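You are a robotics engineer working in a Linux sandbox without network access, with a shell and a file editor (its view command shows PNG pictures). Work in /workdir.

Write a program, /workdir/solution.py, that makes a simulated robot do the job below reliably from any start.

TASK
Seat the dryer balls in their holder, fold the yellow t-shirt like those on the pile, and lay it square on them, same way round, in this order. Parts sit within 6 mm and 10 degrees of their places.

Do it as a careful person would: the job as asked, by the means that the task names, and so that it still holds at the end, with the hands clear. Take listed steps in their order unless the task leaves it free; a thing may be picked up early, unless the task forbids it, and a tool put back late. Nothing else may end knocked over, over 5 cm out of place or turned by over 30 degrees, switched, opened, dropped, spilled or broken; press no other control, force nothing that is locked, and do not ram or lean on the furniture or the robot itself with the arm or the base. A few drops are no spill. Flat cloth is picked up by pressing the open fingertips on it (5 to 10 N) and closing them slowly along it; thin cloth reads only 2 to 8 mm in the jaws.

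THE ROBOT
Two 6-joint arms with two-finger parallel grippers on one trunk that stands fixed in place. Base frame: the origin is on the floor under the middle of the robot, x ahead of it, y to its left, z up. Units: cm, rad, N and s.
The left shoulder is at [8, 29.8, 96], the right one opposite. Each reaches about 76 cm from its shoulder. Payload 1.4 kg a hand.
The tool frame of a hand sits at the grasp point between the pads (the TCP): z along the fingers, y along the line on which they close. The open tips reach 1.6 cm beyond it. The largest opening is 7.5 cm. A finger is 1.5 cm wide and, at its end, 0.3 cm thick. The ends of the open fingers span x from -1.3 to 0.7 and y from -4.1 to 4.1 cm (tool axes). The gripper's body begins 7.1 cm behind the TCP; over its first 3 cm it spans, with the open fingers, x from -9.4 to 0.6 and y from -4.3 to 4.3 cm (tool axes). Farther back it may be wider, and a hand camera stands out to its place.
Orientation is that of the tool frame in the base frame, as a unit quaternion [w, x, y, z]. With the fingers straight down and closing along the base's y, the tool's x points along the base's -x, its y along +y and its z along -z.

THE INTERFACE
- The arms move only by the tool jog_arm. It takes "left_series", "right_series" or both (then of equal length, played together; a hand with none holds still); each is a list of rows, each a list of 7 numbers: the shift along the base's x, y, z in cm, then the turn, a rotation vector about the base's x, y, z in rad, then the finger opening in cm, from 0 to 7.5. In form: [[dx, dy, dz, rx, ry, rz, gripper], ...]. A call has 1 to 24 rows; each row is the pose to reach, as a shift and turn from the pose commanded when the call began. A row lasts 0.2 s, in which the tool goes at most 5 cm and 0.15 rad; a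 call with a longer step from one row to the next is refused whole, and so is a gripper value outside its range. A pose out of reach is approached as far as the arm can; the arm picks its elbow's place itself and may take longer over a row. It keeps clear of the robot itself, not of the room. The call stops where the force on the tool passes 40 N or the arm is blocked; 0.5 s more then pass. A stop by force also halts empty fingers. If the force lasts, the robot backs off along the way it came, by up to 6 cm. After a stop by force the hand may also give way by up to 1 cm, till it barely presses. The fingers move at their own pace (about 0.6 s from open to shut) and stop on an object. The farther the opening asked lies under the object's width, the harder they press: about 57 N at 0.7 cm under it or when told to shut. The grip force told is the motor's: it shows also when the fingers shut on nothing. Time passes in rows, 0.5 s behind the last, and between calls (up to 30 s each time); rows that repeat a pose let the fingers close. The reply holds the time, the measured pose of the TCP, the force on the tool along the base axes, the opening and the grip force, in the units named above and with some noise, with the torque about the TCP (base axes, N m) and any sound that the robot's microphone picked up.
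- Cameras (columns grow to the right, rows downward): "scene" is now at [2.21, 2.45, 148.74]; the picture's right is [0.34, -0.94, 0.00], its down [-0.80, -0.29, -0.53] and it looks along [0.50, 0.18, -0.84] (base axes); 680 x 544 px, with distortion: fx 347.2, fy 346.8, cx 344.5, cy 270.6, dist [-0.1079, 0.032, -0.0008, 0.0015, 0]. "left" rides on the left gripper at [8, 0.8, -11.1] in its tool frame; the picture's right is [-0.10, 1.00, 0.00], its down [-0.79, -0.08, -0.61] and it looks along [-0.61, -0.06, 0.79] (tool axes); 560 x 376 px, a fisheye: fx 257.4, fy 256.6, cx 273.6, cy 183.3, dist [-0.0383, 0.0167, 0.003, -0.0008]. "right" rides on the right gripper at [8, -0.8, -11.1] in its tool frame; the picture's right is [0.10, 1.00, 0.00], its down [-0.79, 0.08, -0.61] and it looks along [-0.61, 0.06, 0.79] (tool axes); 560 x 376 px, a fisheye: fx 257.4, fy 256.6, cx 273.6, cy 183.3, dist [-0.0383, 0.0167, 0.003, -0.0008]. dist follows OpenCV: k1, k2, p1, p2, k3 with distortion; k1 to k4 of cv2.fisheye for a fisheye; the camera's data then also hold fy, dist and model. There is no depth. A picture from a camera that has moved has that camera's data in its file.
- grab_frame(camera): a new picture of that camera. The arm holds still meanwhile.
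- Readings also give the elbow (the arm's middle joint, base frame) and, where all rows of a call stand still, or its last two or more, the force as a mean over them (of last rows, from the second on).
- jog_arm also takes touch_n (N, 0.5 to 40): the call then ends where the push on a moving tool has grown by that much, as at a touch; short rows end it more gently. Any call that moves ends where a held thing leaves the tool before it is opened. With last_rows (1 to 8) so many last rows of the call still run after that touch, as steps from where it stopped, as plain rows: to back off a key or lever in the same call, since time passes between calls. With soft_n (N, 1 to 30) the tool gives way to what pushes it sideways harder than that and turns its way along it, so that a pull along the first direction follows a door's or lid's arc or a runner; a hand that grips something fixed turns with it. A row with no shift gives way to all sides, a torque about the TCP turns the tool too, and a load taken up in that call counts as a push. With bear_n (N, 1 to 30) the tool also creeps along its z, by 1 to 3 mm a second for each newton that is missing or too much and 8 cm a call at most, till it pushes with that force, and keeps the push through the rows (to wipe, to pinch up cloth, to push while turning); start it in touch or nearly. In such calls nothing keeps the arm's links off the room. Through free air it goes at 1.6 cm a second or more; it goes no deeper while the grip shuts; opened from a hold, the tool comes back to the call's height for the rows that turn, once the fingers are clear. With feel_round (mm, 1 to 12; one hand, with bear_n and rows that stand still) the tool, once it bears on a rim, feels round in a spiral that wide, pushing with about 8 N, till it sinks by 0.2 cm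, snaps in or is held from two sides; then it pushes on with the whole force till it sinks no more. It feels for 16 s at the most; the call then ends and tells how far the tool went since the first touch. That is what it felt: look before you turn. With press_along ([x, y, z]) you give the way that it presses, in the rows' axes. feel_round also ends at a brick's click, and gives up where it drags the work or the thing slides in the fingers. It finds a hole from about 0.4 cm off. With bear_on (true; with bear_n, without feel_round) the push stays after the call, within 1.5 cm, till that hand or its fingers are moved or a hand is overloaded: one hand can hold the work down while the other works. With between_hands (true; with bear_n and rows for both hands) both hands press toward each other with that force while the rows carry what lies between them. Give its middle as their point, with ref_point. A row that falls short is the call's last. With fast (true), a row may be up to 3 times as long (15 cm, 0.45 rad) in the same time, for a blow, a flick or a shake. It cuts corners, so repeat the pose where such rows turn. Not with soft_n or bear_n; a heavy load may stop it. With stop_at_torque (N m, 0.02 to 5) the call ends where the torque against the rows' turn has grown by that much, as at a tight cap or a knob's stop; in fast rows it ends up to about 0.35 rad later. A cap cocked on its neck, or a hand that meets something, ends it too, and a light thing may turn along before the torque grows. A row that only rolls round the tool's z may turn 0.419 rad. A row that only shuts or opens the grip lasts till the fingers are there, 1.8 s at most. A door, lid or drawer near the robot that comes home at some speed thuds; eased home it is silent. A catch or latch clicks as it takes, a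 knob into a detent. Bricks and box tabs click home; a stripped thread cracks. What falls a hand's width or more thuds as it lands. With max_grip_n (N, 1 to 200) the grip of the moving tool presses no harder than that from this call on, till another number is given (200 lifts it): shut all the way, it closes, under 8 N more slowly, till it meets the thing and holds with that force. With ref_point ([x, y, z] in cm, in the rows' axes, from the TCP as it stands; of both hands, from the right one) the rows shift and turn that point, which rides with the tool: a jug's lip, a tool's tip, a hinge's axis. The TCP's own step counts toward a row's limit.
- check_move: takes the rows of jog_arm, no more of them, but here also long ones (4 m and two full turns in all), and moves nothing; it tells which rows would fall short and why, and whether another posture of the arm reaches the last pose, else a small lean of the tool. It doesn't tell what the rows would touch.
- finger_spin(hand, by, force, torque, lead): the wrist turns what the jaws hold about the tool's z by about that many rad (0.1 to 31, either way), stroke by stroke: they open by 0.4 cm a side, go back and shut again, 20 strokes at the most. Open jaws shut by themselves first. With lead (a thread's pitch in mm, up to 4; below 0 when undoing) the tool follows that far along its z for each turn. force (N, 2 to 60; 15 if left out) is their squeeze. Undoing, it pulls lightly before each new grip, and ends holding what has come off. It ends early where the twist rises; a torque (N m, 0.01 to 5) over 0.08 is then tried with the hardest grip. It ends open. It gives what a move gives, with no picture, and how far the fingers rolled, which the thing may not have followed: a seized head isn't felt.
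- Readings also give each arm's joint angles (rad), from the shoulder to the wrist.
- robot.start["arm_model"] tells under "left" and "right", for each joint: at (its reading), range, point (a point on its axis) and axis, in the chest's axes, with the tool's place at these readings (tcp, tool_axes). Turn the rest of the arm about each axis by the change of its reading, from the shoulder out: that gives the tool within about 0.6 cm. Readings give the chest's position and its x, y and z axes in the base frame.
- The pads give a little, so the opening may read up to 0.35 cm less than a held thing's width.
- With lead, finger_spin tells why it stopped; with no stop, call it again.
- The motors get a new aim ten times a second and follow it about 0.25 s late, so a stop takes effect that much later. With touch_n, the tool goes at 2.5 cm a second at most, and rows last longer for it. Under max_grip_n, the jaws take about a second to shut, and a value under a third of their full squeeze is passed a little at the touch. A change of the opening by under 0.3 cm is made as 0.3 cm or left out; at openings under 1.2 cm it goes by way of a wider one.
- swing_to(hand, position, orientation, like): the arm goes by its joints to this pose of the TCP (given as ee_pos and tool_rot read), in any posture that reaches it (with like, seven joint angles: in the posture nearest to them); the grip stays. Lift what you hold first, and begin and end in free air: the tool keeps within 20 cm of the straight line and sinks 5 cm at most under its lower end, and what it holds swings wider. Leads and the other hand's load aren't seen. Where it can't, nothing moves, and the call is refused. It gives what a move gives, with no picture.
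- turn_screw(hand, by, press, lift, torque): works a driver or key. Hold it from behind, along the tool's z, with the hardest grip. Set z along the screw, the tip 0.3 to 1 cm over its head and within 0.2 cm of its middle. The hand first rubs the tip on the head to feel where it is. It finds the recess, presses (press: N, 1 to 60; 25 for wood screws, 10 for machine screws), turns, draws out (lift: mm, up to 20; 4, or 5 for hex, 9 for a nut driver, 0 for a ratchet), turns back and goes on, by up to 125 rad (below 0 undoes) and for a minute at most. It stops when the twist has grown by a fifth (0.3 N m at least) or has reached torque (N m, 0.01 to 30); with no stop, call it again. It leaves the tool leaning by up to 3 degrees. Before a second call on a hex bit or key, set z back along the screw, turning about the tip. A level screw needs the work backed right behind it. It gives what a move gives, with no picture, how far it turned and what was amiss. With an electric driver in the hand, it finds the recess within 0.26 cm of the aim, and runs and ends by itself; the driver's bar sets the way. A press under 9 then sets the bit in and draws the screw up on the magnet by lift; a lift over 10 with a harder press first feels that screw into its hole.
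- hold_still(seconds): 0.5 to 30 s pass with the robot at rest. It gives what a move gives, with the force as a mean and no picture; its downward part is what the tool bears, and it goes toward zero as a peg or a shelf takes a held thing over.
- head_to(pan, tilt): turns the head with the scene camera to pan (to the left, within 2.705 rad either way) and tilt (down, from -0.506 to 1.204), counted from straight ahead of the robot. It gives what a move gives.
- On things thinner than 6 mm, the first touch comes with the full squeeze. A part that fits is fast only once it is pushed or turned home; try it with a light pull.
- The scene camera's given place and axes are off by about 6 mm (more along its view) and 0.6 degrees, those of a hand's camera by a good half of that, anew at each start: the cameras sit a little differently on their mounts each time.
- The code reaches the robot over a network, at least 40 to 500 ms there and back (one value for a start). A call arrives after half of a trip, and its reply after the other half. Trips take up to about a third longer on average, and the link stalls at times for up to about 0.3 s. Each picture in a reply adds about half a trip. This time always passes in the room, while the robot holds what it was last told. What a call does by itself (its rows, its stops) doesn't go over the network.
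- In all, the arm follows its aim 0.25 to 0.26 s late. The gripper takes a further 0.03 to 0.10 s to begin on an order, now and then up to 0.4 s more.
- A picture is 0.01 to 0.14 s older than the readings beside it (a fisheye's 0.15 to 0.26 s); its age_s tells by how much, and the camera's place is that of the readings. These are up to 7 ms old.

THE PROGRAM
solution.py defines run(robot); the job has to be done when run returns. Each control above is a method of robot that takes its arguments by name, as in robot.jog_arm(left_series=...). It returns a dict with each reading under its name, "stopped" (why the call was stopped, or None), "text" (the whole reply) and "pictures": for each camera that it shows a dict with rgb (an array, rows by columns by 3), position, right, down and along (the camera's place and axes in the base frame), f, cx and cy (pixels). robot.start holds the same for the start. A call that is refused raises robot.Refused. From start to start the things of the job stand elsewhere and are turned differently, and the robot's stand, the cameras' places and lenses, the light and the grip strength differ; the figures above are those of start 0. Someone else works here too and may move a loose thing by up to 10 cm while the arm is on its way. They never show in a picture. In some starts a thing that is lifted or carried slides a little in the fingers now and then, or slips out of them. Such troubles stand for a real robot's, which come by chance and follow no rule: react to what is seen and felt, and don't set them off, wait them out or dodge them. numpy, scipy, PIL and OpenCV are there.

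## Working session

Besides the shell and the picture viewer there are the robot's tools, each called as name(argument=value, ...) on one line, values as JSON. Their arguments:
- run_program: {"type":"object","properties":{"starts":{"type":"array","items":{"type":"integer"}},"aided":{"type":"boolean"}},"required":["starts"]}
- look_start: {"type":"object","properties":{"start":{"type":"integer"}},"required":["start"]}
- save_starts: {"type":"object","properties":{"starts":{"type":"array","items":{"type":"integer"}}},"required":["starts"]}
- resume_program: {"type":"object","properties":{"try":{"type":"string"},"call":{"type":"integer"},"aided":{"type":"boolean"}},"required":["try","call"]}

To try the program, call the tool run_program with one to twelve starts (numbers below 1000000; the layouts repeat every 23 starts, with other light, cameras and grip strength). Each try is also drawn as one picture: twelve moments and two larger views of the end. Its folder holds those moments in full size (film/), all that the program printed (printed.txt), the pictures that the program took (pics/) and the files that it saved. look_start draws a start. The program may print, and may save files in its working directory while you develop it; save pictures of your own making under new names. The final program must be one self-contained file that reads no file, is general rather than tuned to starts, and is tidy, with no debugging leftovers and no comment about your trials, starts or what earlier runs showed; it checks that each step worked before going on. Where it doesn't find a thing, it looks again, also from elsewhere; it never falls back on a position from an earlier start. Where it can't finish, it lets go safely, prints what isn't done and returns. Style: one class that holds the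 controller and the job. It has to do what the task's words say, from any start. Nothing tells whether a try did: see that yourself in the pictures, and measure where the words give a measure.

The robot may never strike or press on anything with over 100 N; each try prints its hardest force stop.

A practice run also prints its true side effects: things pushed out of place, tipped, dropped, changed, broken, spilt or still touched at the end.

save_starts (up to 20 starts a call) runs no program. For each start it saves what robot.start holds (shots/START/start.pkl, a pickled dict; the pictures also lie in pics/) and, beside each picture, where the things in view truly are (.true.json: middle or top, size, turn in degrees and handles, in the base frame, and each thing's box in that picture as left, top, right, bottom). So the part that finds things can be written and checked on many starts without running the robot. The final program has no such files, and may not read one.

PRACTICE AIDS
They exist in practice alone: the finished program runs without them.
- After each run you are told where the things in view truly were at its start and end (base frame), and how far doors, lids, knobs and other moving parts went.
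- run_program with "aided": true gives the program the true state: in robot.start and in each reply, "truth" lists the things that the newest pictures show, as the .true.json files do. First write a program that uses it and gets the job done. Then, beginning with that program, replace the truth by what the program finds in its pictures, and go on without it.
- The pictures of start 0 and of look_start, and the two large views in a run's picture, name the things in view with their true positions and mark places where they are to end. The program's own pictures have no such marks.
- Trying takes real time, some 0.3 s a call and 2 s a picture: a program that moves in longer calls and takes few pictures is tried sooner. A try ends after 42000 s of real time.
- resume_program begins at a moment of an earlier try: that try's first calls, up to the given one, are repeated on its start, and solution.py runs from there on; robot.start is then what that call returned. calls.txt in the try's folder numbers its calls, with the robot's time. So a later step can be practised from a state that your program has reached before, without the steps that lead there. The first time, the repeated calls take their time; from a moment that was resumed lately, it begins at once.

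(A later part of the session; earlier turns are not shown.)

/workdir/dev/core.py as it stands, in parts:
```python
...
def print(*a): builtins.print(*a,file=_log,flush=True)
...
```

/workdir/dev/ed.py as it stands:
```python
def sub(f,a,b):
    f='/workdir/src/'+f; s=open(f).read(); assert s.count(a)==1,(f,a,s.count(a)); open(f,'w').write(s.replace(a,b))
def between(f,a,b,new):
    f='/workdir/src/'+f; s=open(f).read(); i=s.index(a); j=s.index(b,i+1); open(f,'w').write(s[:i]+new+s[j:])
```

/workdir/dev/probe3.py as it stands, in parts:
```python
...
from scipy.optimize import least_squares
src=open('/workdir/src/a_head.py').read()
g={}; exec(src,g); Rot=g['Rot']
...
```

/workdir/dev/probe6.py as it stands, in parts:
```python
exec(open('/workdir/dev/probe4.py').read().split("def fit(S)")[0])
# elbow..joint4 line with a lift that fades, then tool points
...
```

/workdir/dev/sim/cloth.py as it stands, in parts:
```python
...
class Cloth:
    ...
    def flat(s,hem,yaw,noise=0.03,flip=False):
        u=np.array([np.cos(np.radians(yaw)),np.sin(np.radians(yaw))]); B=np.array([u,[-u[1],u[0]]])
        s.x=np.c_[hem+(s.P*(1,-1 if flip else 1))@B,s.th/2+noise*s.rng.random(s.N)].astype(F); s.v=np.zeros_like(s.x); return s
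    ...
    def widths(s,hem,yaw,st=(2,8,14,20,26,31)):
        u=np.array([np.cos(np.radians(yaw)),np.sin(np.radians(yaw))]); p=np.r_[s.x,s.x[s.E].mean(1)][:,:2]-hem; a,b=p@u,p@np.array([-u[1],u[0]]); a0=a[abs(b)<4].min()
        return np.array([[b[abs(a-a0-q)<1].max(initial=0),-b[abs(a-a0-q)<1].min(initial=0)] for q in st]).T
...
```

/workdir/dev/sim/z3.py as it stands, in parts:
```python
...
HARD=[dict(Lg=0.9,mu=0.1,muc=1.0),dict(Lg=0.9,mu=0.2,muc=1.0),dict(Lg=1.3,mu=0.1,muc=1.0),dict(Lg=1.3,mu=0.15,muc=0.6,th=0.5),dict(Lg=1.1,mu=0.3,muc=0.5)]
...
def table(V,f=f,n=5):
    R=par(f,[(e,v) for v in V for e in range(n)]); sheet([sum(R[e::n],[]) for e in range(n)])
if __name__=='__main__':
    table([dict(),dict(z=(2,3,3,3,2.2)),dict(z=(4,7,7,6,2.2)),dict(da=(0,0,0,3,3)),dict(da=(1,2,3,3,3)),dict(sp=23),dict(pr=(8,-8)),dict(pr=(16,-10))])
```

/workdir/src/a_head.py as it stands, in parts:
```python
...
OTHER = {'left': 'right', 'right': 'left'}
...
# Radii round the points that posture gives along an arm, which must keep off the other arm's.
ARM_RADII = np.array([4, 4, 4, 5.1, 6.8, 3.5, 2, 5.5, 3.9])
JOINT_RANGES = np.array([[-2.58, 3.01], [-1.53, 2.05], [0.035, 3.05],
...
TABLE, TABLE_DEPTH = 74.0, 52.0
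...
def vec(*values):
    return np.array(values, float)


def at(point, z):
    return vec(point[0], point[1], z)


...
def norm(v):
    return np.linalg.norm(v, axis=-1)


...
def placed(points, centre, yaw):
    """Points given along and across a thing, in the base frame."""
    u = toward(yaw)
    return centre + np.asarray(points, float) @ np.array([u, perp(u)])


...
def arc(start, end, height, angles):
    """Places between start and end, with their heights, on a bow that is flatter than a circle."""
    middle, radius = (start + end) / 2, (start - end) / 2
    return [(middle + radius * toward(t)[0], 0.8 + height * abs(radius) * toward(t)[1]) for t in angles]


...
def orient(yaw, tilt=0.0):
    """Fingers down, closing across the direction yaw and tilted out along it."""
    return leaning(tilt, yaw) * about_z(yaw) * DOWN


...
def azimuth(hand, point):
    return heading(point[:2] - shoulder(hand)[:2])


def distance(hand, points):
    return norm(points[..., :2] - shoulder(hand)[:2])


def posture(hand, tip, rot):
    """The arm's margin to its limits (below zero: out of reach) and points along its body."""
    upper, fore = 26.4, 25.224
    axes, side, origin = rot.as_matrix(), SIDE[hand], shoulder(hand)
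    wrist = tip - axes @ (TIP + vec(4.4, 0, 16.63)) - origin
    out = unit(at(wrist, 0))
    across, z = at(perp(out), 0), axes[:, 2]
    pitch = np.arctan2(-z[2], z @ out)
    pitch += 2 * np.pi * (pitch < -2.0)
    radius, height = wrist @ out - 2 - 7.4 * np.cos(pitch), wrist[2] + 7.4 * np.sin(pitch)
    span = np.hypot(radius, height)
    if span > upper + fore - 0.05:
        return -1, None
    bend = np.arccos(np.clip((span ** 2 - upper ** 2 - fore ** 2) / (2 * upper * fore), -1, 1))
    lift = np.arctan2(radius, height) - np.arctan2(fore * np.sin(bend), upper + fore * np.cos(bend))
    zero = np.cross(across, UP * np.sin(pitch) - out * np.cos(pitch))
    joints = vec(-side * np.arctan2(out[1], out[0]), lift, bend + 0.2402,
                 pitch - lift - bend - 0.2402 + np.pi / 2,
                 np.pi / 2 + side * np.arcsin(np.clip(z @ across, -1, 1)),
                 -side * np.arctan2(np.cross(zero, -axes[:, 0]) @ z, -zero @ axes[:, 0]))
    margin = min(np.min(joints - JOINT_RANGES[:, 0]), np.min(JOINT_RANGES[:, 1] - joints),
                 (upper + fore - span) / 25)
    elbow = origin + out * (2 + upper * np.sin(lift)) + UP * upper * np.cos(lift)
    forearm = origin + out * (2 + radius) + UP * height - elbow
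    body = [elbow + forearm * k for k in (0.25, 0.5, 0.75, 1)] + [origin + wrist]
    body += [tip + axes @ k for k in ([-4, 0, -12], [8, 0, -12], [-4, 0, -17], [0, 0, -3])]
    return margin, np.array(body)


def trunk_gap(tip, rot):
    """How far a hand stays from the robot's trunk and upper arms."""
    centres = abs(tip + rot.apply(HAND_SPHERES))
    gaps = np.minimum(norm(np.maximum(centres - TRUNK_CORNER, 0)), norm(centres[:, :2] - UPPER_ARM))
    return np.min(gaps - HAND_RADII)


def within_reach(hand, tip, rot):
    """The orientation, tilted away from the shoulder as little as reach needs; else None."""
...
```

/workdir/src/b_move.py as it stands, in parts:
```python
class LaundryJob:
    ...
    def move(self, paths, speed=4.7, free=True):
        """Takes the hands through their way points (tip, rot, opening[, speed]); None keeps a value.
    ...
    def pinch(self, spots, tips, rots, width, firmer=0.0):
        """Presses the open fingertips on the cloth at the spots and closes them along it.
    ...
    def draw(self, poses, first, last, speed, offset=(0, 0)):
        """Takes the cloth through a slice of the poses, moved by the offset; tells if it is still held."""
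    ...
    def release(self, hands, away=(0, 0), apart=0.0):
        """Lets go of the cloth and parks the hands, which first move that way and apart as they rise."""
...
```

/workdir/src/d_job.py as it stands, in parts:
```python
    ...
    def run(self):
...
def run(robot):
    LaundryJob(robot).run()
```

```bash
cd /workdir; cp -r src src_v3b; python3 - <<'E'
import sys; sys.path.insert(0,'/workdir/dev')
from ed import sub, between
sub('a_head.py',"ARM_RADII = np.array([4, 4, 4, 5.1, 6.8, 3.5, 2, 5.5, 3.9])","ARM_RADII = np.array([8.2, 5.9, 4.8, 5.6, 4, 6.8, 5, 1.5, 3.9])")
sub('a_head.py',"""    body = [elbow + forearm * k for k in (0.25, 0.5, 0.75, 1)] + [origin + wrist]
    body += [tip + axes @ k for k in ([-4, 0, -12], [8, 0, -12], [-4, 0, -17], [0, 0, -3])]
""","""    body = [elbow + forearm * k for k in (0, 0.25, 0.5, 0.75, 1)]
    body += [tip + axes @ k for k in ([-4.5, 0, -17.5], [-3, 0, -10], [8, 0, -12], [0, 0, -3])]
""")
E
cat > dev/k2.py <<'E'
import sys,itertools,numpy as np
exec(open('/workdir/src/a_head.py').read().split('np.set_print')[0]+open('/workdir/src/a_head.py').read().split('flush=True)  #DBG')[1])
np.set_printoptions(precision=1,suppress=True,linewidth=170)
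def st(hand,tips,T):
    out=[]
    az=azimuth(hand,tips[1])
    for sw,t in itertools.product(range(-30,31,15),T):
        f=orient(az+sw,t)
        if posture(hand,tips[1],f)[0]<0.04 or trunk_gap(tips[1],f)<1: continue
        rots=[f if k==1 else within_reach(hand,p,f) for k,p in enumerate(tips)]
        if any(r is None for r in rots): continue
        out.append((sw,t,np.array([posture(hand,p,r)[1] for p,r in zip(tips,rots)])))
    return out
def best(tips,far):
    S=[st(far,tips[far],(0,10,20,28,36,43)),st(OTHER[far],tips[OTHER[far]],(0,10,20,28,36,43,50))]; r=[]
    for a,b in itertools.product(*S):
        G=(norm(a[2][:,:,None]-b[2][:,None])-ARM_RADII[:,None]-ARM_RADII).min((1,2)); g=G.min()
        r.append((a[1]+0.3*b[1]+0.3*(abs(a[0])+abs(b[0]))+30*max(0,4-g),g,a[:2],b[:2],G.argmin()))
    return min(r) if r else None
def txt(r): return '        --               ' if r is None else f'g{r[1]:4.1f}@{r[4]} F{r[2][0]:3d}/{r[2][1]:2d} C{r[3][0]:3d}/{r[3][1]:2d} '
for hem,lane in [(57,0),(60,0),(63,0),(66,0),(60,-7),(63,-7),(66,-4),(57,-14),(60,-14)]:
    for side in (1,-1):
        P=lambda a,b,z:at(placed((a,-side*b),vec(hem,lane),180),TABLE+z)
        far=[P(1.4,12,8),P(1.4,12,0),P(1.4,9,4),P(1.4,4.8,1.5),P(1.4,4.8,8)]; fh='left' if side==1 else 'right'
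        row=f'hem{hem} lane{lane:3d} side{side:2d} rc{distance(OTHER[fh],P(26.3,19.3,0)):.0f} rf{distance(fh,far[1]):.0f} '
        for w in (19.3,13,9,5):
            near=[P(26.3,w,6),P(26.3,w,5),P(26.3,w/2,6),P(26.3,-1,2.3),P(26.3,-1,8)]
            row+=txt(best({fh:far,OTHER[fh]:near},fh))+'|'
        print(row,flush=True)
E
time python3 dev/k2.py
```

```text
hem57 lane  0 side 1 rc55 rf53 g 4.9@1 F  0/20 C  0/50 |g 5.3@1 F  0/10 C  0/50 |g 4.4@1 F  0/10 C  0/36 |g 5.6@1 F  0/10 C  0/28 |
hem57 lane  0 side-1 rc55 rf53 g 4.9@1 F  0/20 C  0/50 |g 5.3@1 F  0/10 C  0/50 |g 4.4@1 F  0/10 C  0/36 |g 5.6@1 F  0/10 C  0/28 |
hem60 lane  0 side 1 rc57 rf56 g 5.0@1 F  0/28 C  0/50 |g 4.5@1 F  0/20 C  0/43 |g 5.7@1 F  0/20 C  0/36 |g 5.1@1 F  0/20 C  0/20 |
hem60 lane  0 side-1 rc57 rf56 g 5.0@1 F  0/28 C  0/50 |g 4.5@1 F  0/20 C  0/43 |g 5.7@1 F  0/20 C  0/36 |g 5.1@1 F  0/20 C  0/20 |
hem63 lane  0 side 1 rc58 rf58 g 4.0@1 F  0/36 C  0/50 |g 4.9@1 F  0/28 C  0/43 |g 4.0@1 F  0/28 C  0/28 |g 5.4@1 F  0/28 C  0/20 |
hem63 lane  0 side-1 rc58 rf58 g 4.0@1 F  0/36 C  0/50 |g 4.9@1 F  0/28 C  0/43 |g 4.0@1 F  0/28 C  0/28 |g 5.4@1 F  0/28 C  0/20 |
hem66 lane  0 side 1 rc60 rf61 g 4.1@1 F-30/43 C  0/50 |g 4.6@1 F  0/36 C  0/43 |g 5.9@1 F  0/36 C  0/36 |g 4.1@1 F  0/36 C  0/20 |
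hem66 lane  0 side-1 rc60 rf61 g 4.1@1 F 30/43 C  0/50 |g 4.6@1 F  0/36 C  0/43 |g 5.9@1 F  0/36 C  0/36 |g 4.1@1 F  0/36 C  0/20 |
hem60 lane -7 side 1 rc51 rf58 g 5.3@1 F  0/28 C  0/50 |g 6.0@1 F  0/28 C  0/36 |g 4.6@1 F  0/28 C  0/20 |g 4.4@1 F  0/28 C  0/10 |
hem60 lane -7 side-1 rc63 rf54 g 4.2@1 F  0/28 C  0/50 |g 5.5@1 F  0/20 C  0/50 |g 4.3@1 F  0/20 C  0/36 |g 5.3@1 F  0/20 C  0/28 |
hem63 lane -7 side 1 rc52 rf61 g 4.9@1 F  0/36 C  0/50 |g 3.9@1 F  0/28 C  0/36 |g 5.4@1 F  0/28 C  0/28 |g 6.7@2 F  0/28 C  0/20 |
hem63 lane -7 side-1 rc64 rf57 g 3.8@1 F 30/36 C  0/50 |g 5.6@1 F  0/28 C  0/50 |g 5.6@1 F  0/20 C  0/50 |g 5.1@1 F  0/20 C  0/36 |
hem66 lane -4 side 1 rc56 rf63 g 4.4@1 F-15/43 C  0/50 |g 5.4@1 F  0/36 C  0/43 |g 4.4@1 F  0/36 C  0/28 |g 5.0@1 F  0/36 C  0/20 |
hem66 lane -4 side-1 rc63 rf60 g 3.7@1 F 30/43 C-15/50 |g 4.7@1 F  0/28 C-15/50 |g 4.8@1 F  0/28 C  0/43 |g 4.9@1 F  0/28 C  0/28 |
hem57 lane-14 side 1 rc43 rf59 g 5.8@1 F  0/28 C  0/43 |g 6.3@1 F  0/28 C  0/28 |g 6.4@1 F  0/28 C  0/20 |g 6.1@1 F  0/28 C  0/10 |
hem57 lane-14 side-1 rc68 rf50 g 4.0@1 F  0/20 C  0/50 |g 4.5@1 F  0/20 C  0/43 |g 6.0@1 F  0/10 C  0/50 |g 4.6@1 F  0/10 C  0/36 |
hem60 lane-14 side 1 rc45 rf62 g 5.4@1 F  0/36 C  0/43 |g 4.8@1 F  0/36 C  0/28 |g 5.2@1 F  0/36 C  0/20 |g 5.4@1 F  0/36 C  0/10 |
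hem60 lane-14 side-1 rc69 rf53 g 3.7@1 F 15/28 C  0/50 |g 4.1@1 F  0/20 C  0/50 |g 4.5@1 F  0/20 C  0/43 |g 6.0@1 F  0/10 C  0/50 |
real	0m4.353s
user	0m4.485s
sys	0m0.056s
```

```bash
cd /workdir; cat dev/sim/cloth.py
```

```text
"""A rough stand-in for the shirt: springs, bending, friction. For screening motions only."""
import os
os.environ['OPENBLAS_NUM_THREADS']='1'
import numpy as np, cv2, copy
from scipy import sparse
from scipy.spatial import Delaunay, cKDTree
from scipy.spatial.transform import Rotation as Rot, Slerp
F=np.float32
HALF=[(0,0),(0,13.6),(22.6,14.2),(22.3,18.6),(28.7,21.7),(33.5,11.5),(37.3,5),(36.3,2.5),(36.1,0)]
OUT=np.array(HALF+[(a,-b) for a,b in HALF[-2:0:-1]],float)
def sd(p): 
    c=(OUT*100).astype(np.float32); return np.array([cv2.pointPolygonTest(c,(float(a*100),float(b*100)),True)/100 for a,b in p])
def mesh(h):
    B=[]
    for a,b in zip(OUT,np.roll(OUT,-1,0)):
        n=max(1,round(np.linalg.norm(b-a)/h)); B+=[a+(b-a)*k/n for k in range(n)]
    I=np.array([(0.87*h*i,h*(j+0.5*(i%2))) for i in range(40) for j in range(-25,25)]); I=I[sd(I)>0.6*h]
    P=np.r_[B,I]
    for _ in range(6):
        T=Delaunay(P).simplices; T=T[sd(P[T].mean(1))>0.1]
        E=np.unique(np.sort(np.r_[T[:,:2],T[:,1:],T[:,::2]],1),axis=0)
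        A=sparse.coo_matrix((np.ones(2*len(E)),(E.ravel(),E[:,::-1].ravel()))).tocsr()
        Pn=(A@P)/np.asarray(A.sum(1)); P0=P; P=P.copy(); P[len(B):]=Pn[len(B):]
    P=P0; u,v=P[T[:,1]]-P[T[:,0]],P[T[:,2]]-P[T[:,0]]; ar=(u[:,0]*v[:,1]-u[:,1]*v[:,0])/2
    T[ar<0]=T[ar<0][:,::-1]
    return P,T,E,abs(ar)
_M={}
def dot(a,b): return np.einsum('ij,ij->i',a,b)
def cross(a,b): return np.stack([a[:,1]*b[:,2]-a[:,2]*b[:,1],a[:,2]*b[:,0]-a[:,0]*b[:,2],a[:,0]*b[:,1]-a[:,1]*b[:,0]],1)
class Cloth:
    def __init__(s,Lg=1.6,mu=0.4,muc=0.5,h=1.35,th=0.36,comp=0.1,air=3.0,k=5e5,seed=0):
        if h not in _M: _M[h]=mesh(h)
        s.P,s.T,s.E,ar=_M[h]; P,T,E=s.P,s.T,s.E; N=s.N=len(P); s.mu,s.muc,s.th,s.comp,s.air,s.k=mu,muc,th,comp,air,k
        s.dt=7e-4; m=0.866*h*h
        s.D=sparse.csr_matrix((np.tile([1,-1],len(E)).astype(F),(np.repeat(np.arange(len(E)),2),E.ravel()))); s.Dt=s.D.T.tocsr()
        s.L=np.linalg.norm(P[E[:,0]]-P[E[:,1]],axis=1).astype(F)
        opp={}
        for t,tri in enumerate(T):
            for i in range(3): opp.setdefault(tuple(sorted((tri[i],tri[(i+1)%3]))),[]).append((tri[(i+2)%3],t))
        r,c,w=[],[],[]; cot=lambda u,v:(u@v)/abs(u[0]*v[1]-u[1]*v[0]); n=0
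        for (i,j),o in opp.items():
            if len(o)<2: continue
            (p,t0),(q,t1)=o; e=P[j]-P[i]
            c01,c02,c03,c04=cot(e,P[p]-P[i]),cot(e,P[q]-P[i]),cot(-e,P[p]-P[j]),cot(-e,P[q]-P[j])
            r+=[n]*4; c+=[i,j,p,q]; w+=list(np.array([c03+c04,c01+c02,-c01-c03,-c02-c04])/np.sqrt(ar[t0]+ar[t1])); n+=1
        K=sparse.csr_matrix((w,(r,c))); s.Q=((K.T@K)*(981*Lg**3/m)).astype(F).tocsr()
        s.cb=F(min(0.012,0.5/s.dt/abs(s.Q).sum(1).max())); s.C=P[T].mean(1); s.edge=-99; s.pile=None; s.held={}; s.t=0; s.rng=np.random.default_rng(seed); s.press={}
        s.key=np.zeros(0,int); s.ft=np.zeros((0,3),F)
    def flat(s,hem,yaw,noise=0.03,flip=False):
        u=np.array([np.cos(np.radians(yaw)),np.sin(np.radians(yaw))]); B=np.array([u,[-u[1],u[0]]])
        s.x=np.c_[hem+(s.P*(1,-1 if flip else 1))@B,s.th/2+noise*s.rng.random(s.N)].astype(F); s.v=np.zeros_like(s.x); return s
    def copy(s):
        c=copy.copy(s)
        for k in ('x','v','held','key','ft','rng','press'): setattr(c,k,copy.deepcopy(getattr(s,k)))
        return c
    def detect(s):
        x,T=s.x,s.T; X=x[T]
        pr=cKDTree(x).sparse_distance_matrix(cKDTree(X.mean(1)),1.05,output_type='ndarray'); i,t=pr['i'],pr['j']
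        d=s.P[i]-s.C[t]; k=dot(d,d)>4.2; i,t=i[k],t[k]
        if s.held:
            hm=np.zeros(s.N,bool)
            for h in s.held.values(): hm[h['i']]=True
            k=~hm[i]&(hm[T[t]].sum(1)<2); i,t=i[k],t[k]
        a=X[t,0]; u=X[t,1]-a; v=X[t,2]-a; p=x[i]-a; n=cross(u,v); nn=dot(n,n)+1e-9
        b1=dot(cross(p,v),n)/nn; b2=dot(cross(u,p),n)/nn; n/=np.sqrt(nn)[:,None]; h=dot(p,n); W=np.c_[1-b1-b2,b1,b2]
        k=(W.min(1)>-0.12)&(abs(h)<s.th+0.25); i,t,W,n,h=i[k],t[k],W[k],n[k],h[k]
        key=i*10000+t; o=np.argsort(key); i,t,W,n,h,key=i[o],t[o],W[o],n[o],h[o],key[o]
        sg=np.where(h>0,1,-1).astype(F); ft=np.zeros((len(i),3),F)
        if len(s.key) and len(key):
            j=np.minimum(np.searchsorted(s.key,key),len(s.key)-1); k=s.key[j]==key; sg[k]=s.sg[j[k]]; ft[k]=s.ft[j[k]]
        s.key,s.sg,s.ft,s.n=key,sg,ft,n*sg[:,None]; M=len(i)
        s.J=sparse.csr_matrix((np.c_[np.ones(M),-W].astype(F).ravel(),np.c_[i,T[t]].ravel(),np.arange(M+1)*4),shape=(M,s.N)); s.Jt=s.J.T.tocsr()
        cnt=np.bincount(np.c_[i,T[t]].ravel(),abs(np.c_[np.ones(M),W]).ravel(),s.N); s.w=(1/np.maximum(1,np.maximum(cnt[i],cnt[T[t]].max(1,initial=0))/3)).astype(F)
        fn=cross(X[:,1]-X[:,0],X[:,2]-X[:,0]); vn=np.stack([np.bincount(T.ravel(),np.repeat(fn[:,k],3),s.N) for k in range(3)],1); s.vn=(vn/np.linalg.norm(vn,axis=1)[:,None]).astype(F)
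        # ground planes
        r=s.th/2; dx=s.edge+0.5-x[:,0]; dz=x[:,2]+0.5
        q=np.c_[-np.maximum(dx,0),0*dx,np.maximum(dz,0)]; q[(dx<=0)&(dz<=0)]=(0,0,1e-3); L=np.linalg.norm(q,axis=1)+1e-9; g=q/L[:,None]; dist=L-0.5-r; mu=np.full(s.N,s.mu)
        s.planes=[(g.astype(F),(dot(g,x)-dist).astype(F),mu.astype(F),slice(None))]
        if s.pile is not None:
            c,yaw=s.pile; u=np.array([np.cos(np.radians(yaw)),np.sin(np.radians(yaw))]); B=np.array([u,[-u[1],u[0]]])
            l=(x[:,:2]-c)@B.T; q=np.c_[(l-np.clip(l,(-7.6,-6.6),(7.6,6.6)))@B,np.maximum(x[:,2]-1.9,0)]; L=np.linalg.norm(q,axis=1)+1e-9; k=np.where(L<3.2)[0]
            if len(k): g=q[k]/L[k,None]; s.planes.append((g.astype(F),(dot(g,x[k])-(L[k]-2-r)).astype(F),np.full(len(k),s.muc,F),k))
    def sub(s,targets):
        x,v,dt=s.x,s.v,F(s.dt)
        d=s.D@x; l=np.sqrt(dot(d,d))+F(1e-6); e=l-s.L; e=np.where(e<0,e*F(s.comp),e)
        dv=s.D@v; t=(F(s.k)*e+F(60)*dot(dv,d)/l)/l
        f=-(s.Dt@(d*t[:,None]))-s.Q@(x+s.cb*v)
        f[:,2]-=981; f-=s.vn*(F(s.air)*dot(s.vn,v))[:,None]+F(0.5)*v
        if len(s.key):
            n=s.n; rv=s.J@v; vn=dot(rv,n); pen=F(s.th)-dot(s.J@x,n)
            fn=np.maximum(F(1.2e5)*pen-F(120)*vn,0)*(pen>0)*s.w
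            ft=s.ft-(rv-n*vn[:,None])*(F(1.2e5)*dt*s.w)[:,None]; lim=F(s.muc)*fn
            ft*=np.minimum(1,lim/(np.sqrt(dot(ft,ft))+F(1e-6)))[:,None]; s.ft=ft
            fv=ft-(rv-n*vn[:,None])*(F(60)*s.w)[:,None]; fv*=np.minimum(1,lim/(np.sqrt(dot(fv,fv))+F(1e-6)))[:,None]
            f+=s.Jt@(n*fn[:,None]+fv)
        v+=f*dt
        for g,o,mu,k in s.planes:
            vv=v[k]; vn=dot(vv,g); j=np.maximum(-(dot(x[k],g)-o)*F(0.5)/dt-vn,0); vt=vv-g*vn[:,None]
            v[k]=vv+g*j[:,None]-vt*np.minimum(1,mu*j/(np.sqrt(dot(vt,vt))+F(1e-6)))[:,None]
        for i,vel in targets: v[i]=vel
        x+=v*dt
    def run(s,T,poses=None):
        """poses: {hand: fn(t) -> (tip, rot)}"""
        K=12; n=max(1,round(T/(K*s.dt)))
        for q in range(n):
            s.detect(); tg=[]
            for hand,h in s.held.items():
                if poses and hand in poses: h['tip'],h['rot']=poses[hand]((q+1)/n)
                h['k']=min(1,h['k']+K*s.dt/0.5); loc=h['l0']+(h['l1']-h['l0'])*h['k']
                p=h['tip']+h['rot'].apply(loc); p[:,2]=np.maximum(p[:,2],s.th/2 if h['tip'][0]>s.edge else -99)
                tg.append((h['i'],((p-s.x[h['i']])/(K*s.dt)).astype(F)))
            for _ in range(K): s.sub(tg)
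        s.t+=T; return s
    def pinch(s,spots,width=3.5,z=0.0):
        """spots: {hand: (xy, heading of the closing line)}. The tool's turns count from here."""
        for hand,(xy,ang) in spots.items():
            u=np.array([np.cos(np.radians(ang)),np.sin(np.radians(ang)),0]); w=np.array([-u[1],u[0],0]); tip=np.array([*xy,z]); d=s.x-tip
            i=np.where((abs(d@u)<width/2+0.1)&(abs(d@w)<0.85))[0]; c=d[i]@u; zz=d[i,2]
            both=c.max()>0.25*width and c.min()<-0.25*width
            if both or True:
                lay=0.35*np.minimum(zz,1.2)
                l1=np.outer(d[i]@w,w)+np.outer(np.clip(c,-0.2,0.2)+np.sign(c)*lay*0.5,u)+np.outer(s.th/2+lay+np.maximum(width/2-abs(c),0)*0.9,[0,0,1])
            s.held[hand]=dict(i=i,l0=d[i],l1=l1,k=0,tip=tip,rot=Rot.identity())
        return s.run(0.6)
    def move(s,paths,speed=15):
        """paths: {hand: [tip or (tip, turn)]}; speed in cm/s"""
        for stage in zip(*paths.values()):
            fn,T={},0.05
            for hand,p in zip(paths,stage):
                h=s.held[hand]; tip,rot=p if isinstance(p,tuple) and isinstance(p[1],Rot) else (p,h['rot']); tip=np.array(tip,float)
                rv=(rot*h['rot'].inv()).as_rotvec(); T=max(T,np.linalg.norm(tip-h['tip'])/speed,np.linalg.norm(rv)/0.7)
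                fn[hand]=lambda k,a=h['tip'],b=tip,r=h['rot'],rv=rv:(a+(b-a)*k,Rot.from_rotvec(rv*k)*r)
            s.run(T,fn)
        return s
    def release(s,*hands,T=0.7):
        for h in hands or list(s.held): del s.held[h]
        return s.run(T)
    def draw(s,c=None,D=56,S=260,text='',side=False):
        x=s.x.astype(float); c=(x[:,:2].min(0)+x[:,:2].max(0))/2 if c is None else np.array(c,float); k=2*S/D; im=np.full((2*S,2*S,3),190,np.uint8)
        px=lambda p:np.round(np.stack([S-(p[...,1]-c[1])*k,S-(p[...,0]-c[0]+0.3*(p[...,2] if p.shape[-1]>2 else 0))*k],-1)).astype(np.int32)
        if s.edge>0: im[max(0,px(np.array([s.edge,0]))[1]):]=70
        if s.pile is not None:
            u=np.array([np.cos(np.radians(s.pile[1])),np.sin(np.radians(s.pile[1]))]); cv2.fillConvexPoly(im,px(np.c_[s.pile[0]+np.array([(9.6,8.6),(-9.6,8.6),(-9.6,-8.6),(9.6,-8.6)])@np.array([u,[-u[1],u[0]]]),[4]*4]),(150,60,60))
        X=x[s.T]; n=cross(X[:,1]-X[:,0],X[:,2]-X[:,0]); n/=np.linalg.norm(n,axis=1)[:,None]+1e-9; up=n@np.array([-0.3,0,1])>0; sh=0.35+0.65*np.clip((n*np.where(up,1,-1)[:,None])@np.array([0.35,0.4,0.85]),0,1); Q=px(X)
        bd=sd(s.P)<0.01 if not hasattr(s,'bd') else s.bd; s.bd=bd
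        for t in np.argsort(X[:,:,2].mean(1)):
            cv2.fillConvexPoly(im,Q[t],tuple(float(v) for v in np.array((225,170,40) if up[t] else (215,200,90))*sh[t]))
            if bd[s.T[t]].sum()==2: cv2.polylines(im,[Q[t][bd[s.T[t]]]],False,(70,40,0),2)
        for h in s.held.values(): cv2.circle(im,tuple(px(h['tip'])),5,(0,0,255),-1)
        im=cv2.resize(im,(S,S),interpolation=cv2.INTER_AREA)
        for j,l in enumerate(text.split('\n')): cv2.putText(im,l,(2,10+11*j),0,0.36,(200,0,0),1)
        return im
    def widths(s,hem,yaw,st=(2,8,14,20,26,31)):
        u=np.array([np.cos(np.radians(yaw)),np.sin(np.radians(yaw))]); p=np.r_[s.x,s.x[s.E].mean(1)][:,:2]-hem; a,b=p@u,p@np.array([-u[1],u[0]]); a0=a[abs(b)<4].min()
        return np.array([[b[abs(a-a0-q)<1].max(initial=0),-b[abs(a-a0-q)<1].min(initial=0)] for q in st]).T
def sheet(rows,path='/tmp/a.png'):
    from PIL import Image
    n=max(map(len,rows)); Image.fromarray(np.vstack([np.hstack(r+[r[0]*0]*(n-len(r))) for r in rows])).save(path)
def par(fn,args):
    import multiprocessing as mp
    with mp.get_context('fork').Pool(2) as p: return p.starmap(fn,args,chunksize=1)
def lean(t,d): return Rot.from_rotvec(np.array([np.sin(np.radians(d)),-np.cos(np.radians(d)),0])*np.radians(t))
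def zrot(a): return Rot.from_euler('z',a,degrees=True)
def toward(a): return np.array([np.cos(np.radians(a)),np.sin(np.radians(a))])
np.set_printoptions(precision=1,suppress=True,linewidth=170)
```

```bash
cd /workdir/dev/sim; cat > z5.py <<'E'
from z3 import *
FL=7.7
def stag(c,s,hem,g=(26.3,19.3),ha=1.4,wait=8,hb=12.1):
    P=lambda a,b,z=None:(hem-a,s*b) if z is None else (hem-a,s*b,z)
    q=near(c,g[0],-g[1]*s); a,b=hem-q[0],q[1]*s
    end=FL+0.7-0.78*(b-FL)
    c.pinch({'c':(P(a,b),160*s)},3.2)
    c.move({'c':[P(a,b-2,3.5),P(a,wait,5)]},15)
    q=near(c,ha,-hb*s); q0=c.P[np.linalg.norm(c.P-(ha,-hb*s),axis=1).argmin()]; a2,b2=hem-q[0]+ha-q0[0],q[1]*s+hb-abs(q0[1])
    c.pinch({'h':(P(a2,b2),71*s)},3.2); e2=FL+0.7-0.78*(b2-FL)
    H=[P(a2-0.4,u,z) for u,z in arc(b2,e2,(35,80,130),0.8)+[(e2,1.5)]]
    C=[P(a,wait+(end-wait)*k,z) for k,z in ((0.15,5.5),(0.45,6),(0.8,4.8),(1,2.3))]
    c.move({'c':C,'h':H},15); c.release('c',T=0.4); return c.release()
def f5(e,kw):
    kw=dict(kw); over=kw.pop('over',0); hem=60
    c=Cloth(**HARD[e]).flat(np.array([hem,0.]),180); c.edge=hem-37.3+over if over else -99; c.run(0.6)
    for s in (1,-1): stag(c,s,hem,**kw)
    w=c.widths(np.array([hem,0.]),180)
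    return [c.draw((42,0),text=f'o{over} '+' '.join(f'{k}{v}' for k,v in kw.items()).replace(', ',',')+f'\n{w[0]}\n{w[1]}',S=190,D=48)]
if __name__=='__main__':
    table([dict(),dict(ha=4),dict(ha=7),dict(over=5),dict(over=8.5),dict(over=8.5,g=(24,18)),dict(g=(27,16.5))],f5,4)
E
time python3 z5.py
```

```text
multiprocessing.pool.RemoteTraceback: 
"""
Traceback (most recent call last):
  File "/workdir/dev/sim/z5.py", line 18, in f5
    w=c.widths(np.array([hem,0.]),180)
  File "/workdir/dev/sim/cloth.py", line 154, in widths
    u=np.array([np.cos(np.radians(yaw)),np.sin(np.radians(yaw))]); p=np.r_[s.x,s.x[s.E].mean(1)][:,:2]-hem; a,b=p@u,p@np.array([-u[1],u[0]]); a0=a[abs(b)<4].min()
                                                                                                                                                 ~~~~~~~~~~~~~~~^^
ValueError: zero-size array to reduction operation minimum which has no identity
"""

The above exception was the direct cause of the following exception:

Traceback (most recent call last):
  File "/workdir/dev/sim/z5.py", line 21, in <module>
    table([dict(),dict(ha=4),dict(ha=7),dict(over=5),dict(over=8.5),dict(over=8.5,g=(24,18)),dict(g=(27,16.5))],f5,4)
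    ~~~~~^^^^^^^^^^^^^^^^^^^^^^^^^^^^^^^^^^^^^^^^^^^^^^^^^^^^^^^^^^^^^^^^^^^^^^^^^^^^^^^^^^^^^^^^^^^^^^^^^^^^^^^^^^^^
  File "/workdir/dev/sim/z3.py", line 15, in table
    R=par(f,[(e,v) for v in V for e in range(n)]); sheet([sum(R[e::n],[]) for e in range(n)])
  File "/workdir/dev/sim/cloth.py", line 161, in par
    with mp.get_context('fork').Pool(2) as p: return p.starmap(fn,args,chunksize=1)
                                                     ~~~~~~~~~^^^^^^^^^^^^^^^^^^^^^
ValueError: zero-size array to reduction operation minimum which has no identity

real	1m35.961s
user	3m8.988s
sys	0m0.193s
```

View /tmp/a.png

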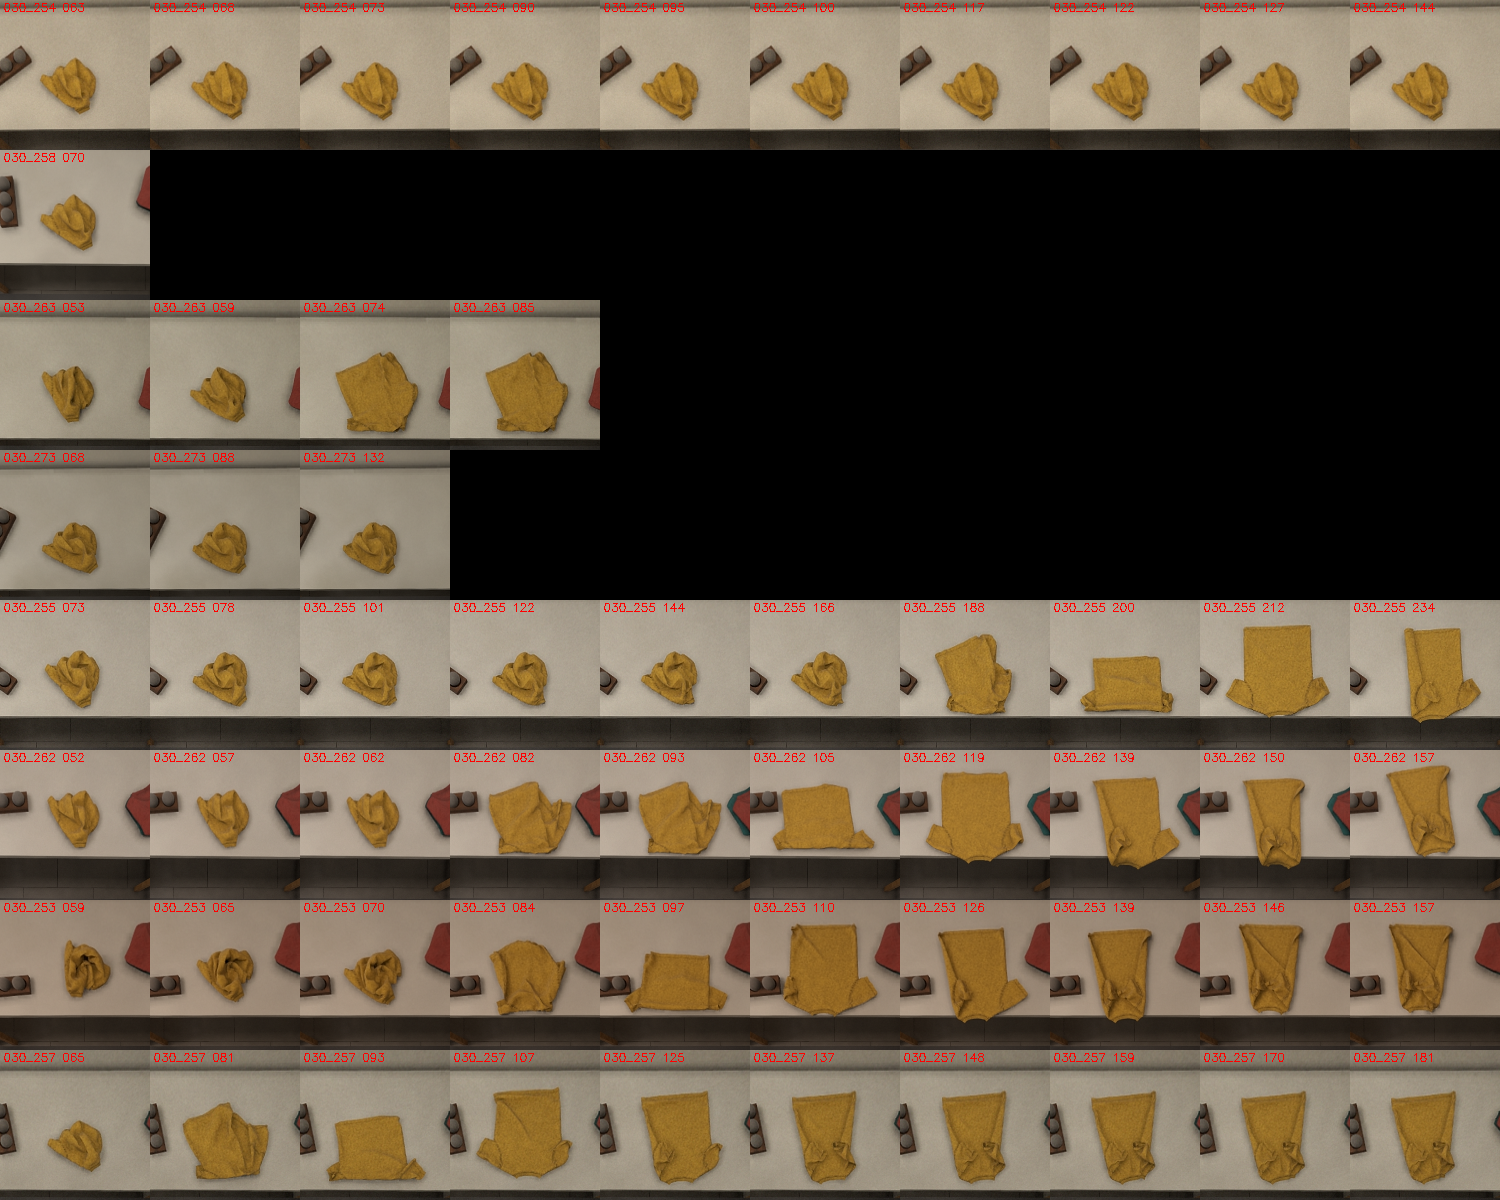

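```bash
cd /workdir/dev/sim; python3 - <<'E'
s=open('z5.py').read()
s=s.replace("    w=c.widths(np.array([hem,0.]),180)\n","    try: w=c.widths(np.array([hem,0.]),180)\n    except ValueError: w=['','']\n")
s=s.replace("dict(over=8.5),dict(over=8.5,g=(24,18)),","dict(over=7),")
open('z5.py','w').write(s)
E
time python3 z5.py
```

```text
real	1m11.140s
user	2m20.695s
sys	0m0.172s
```

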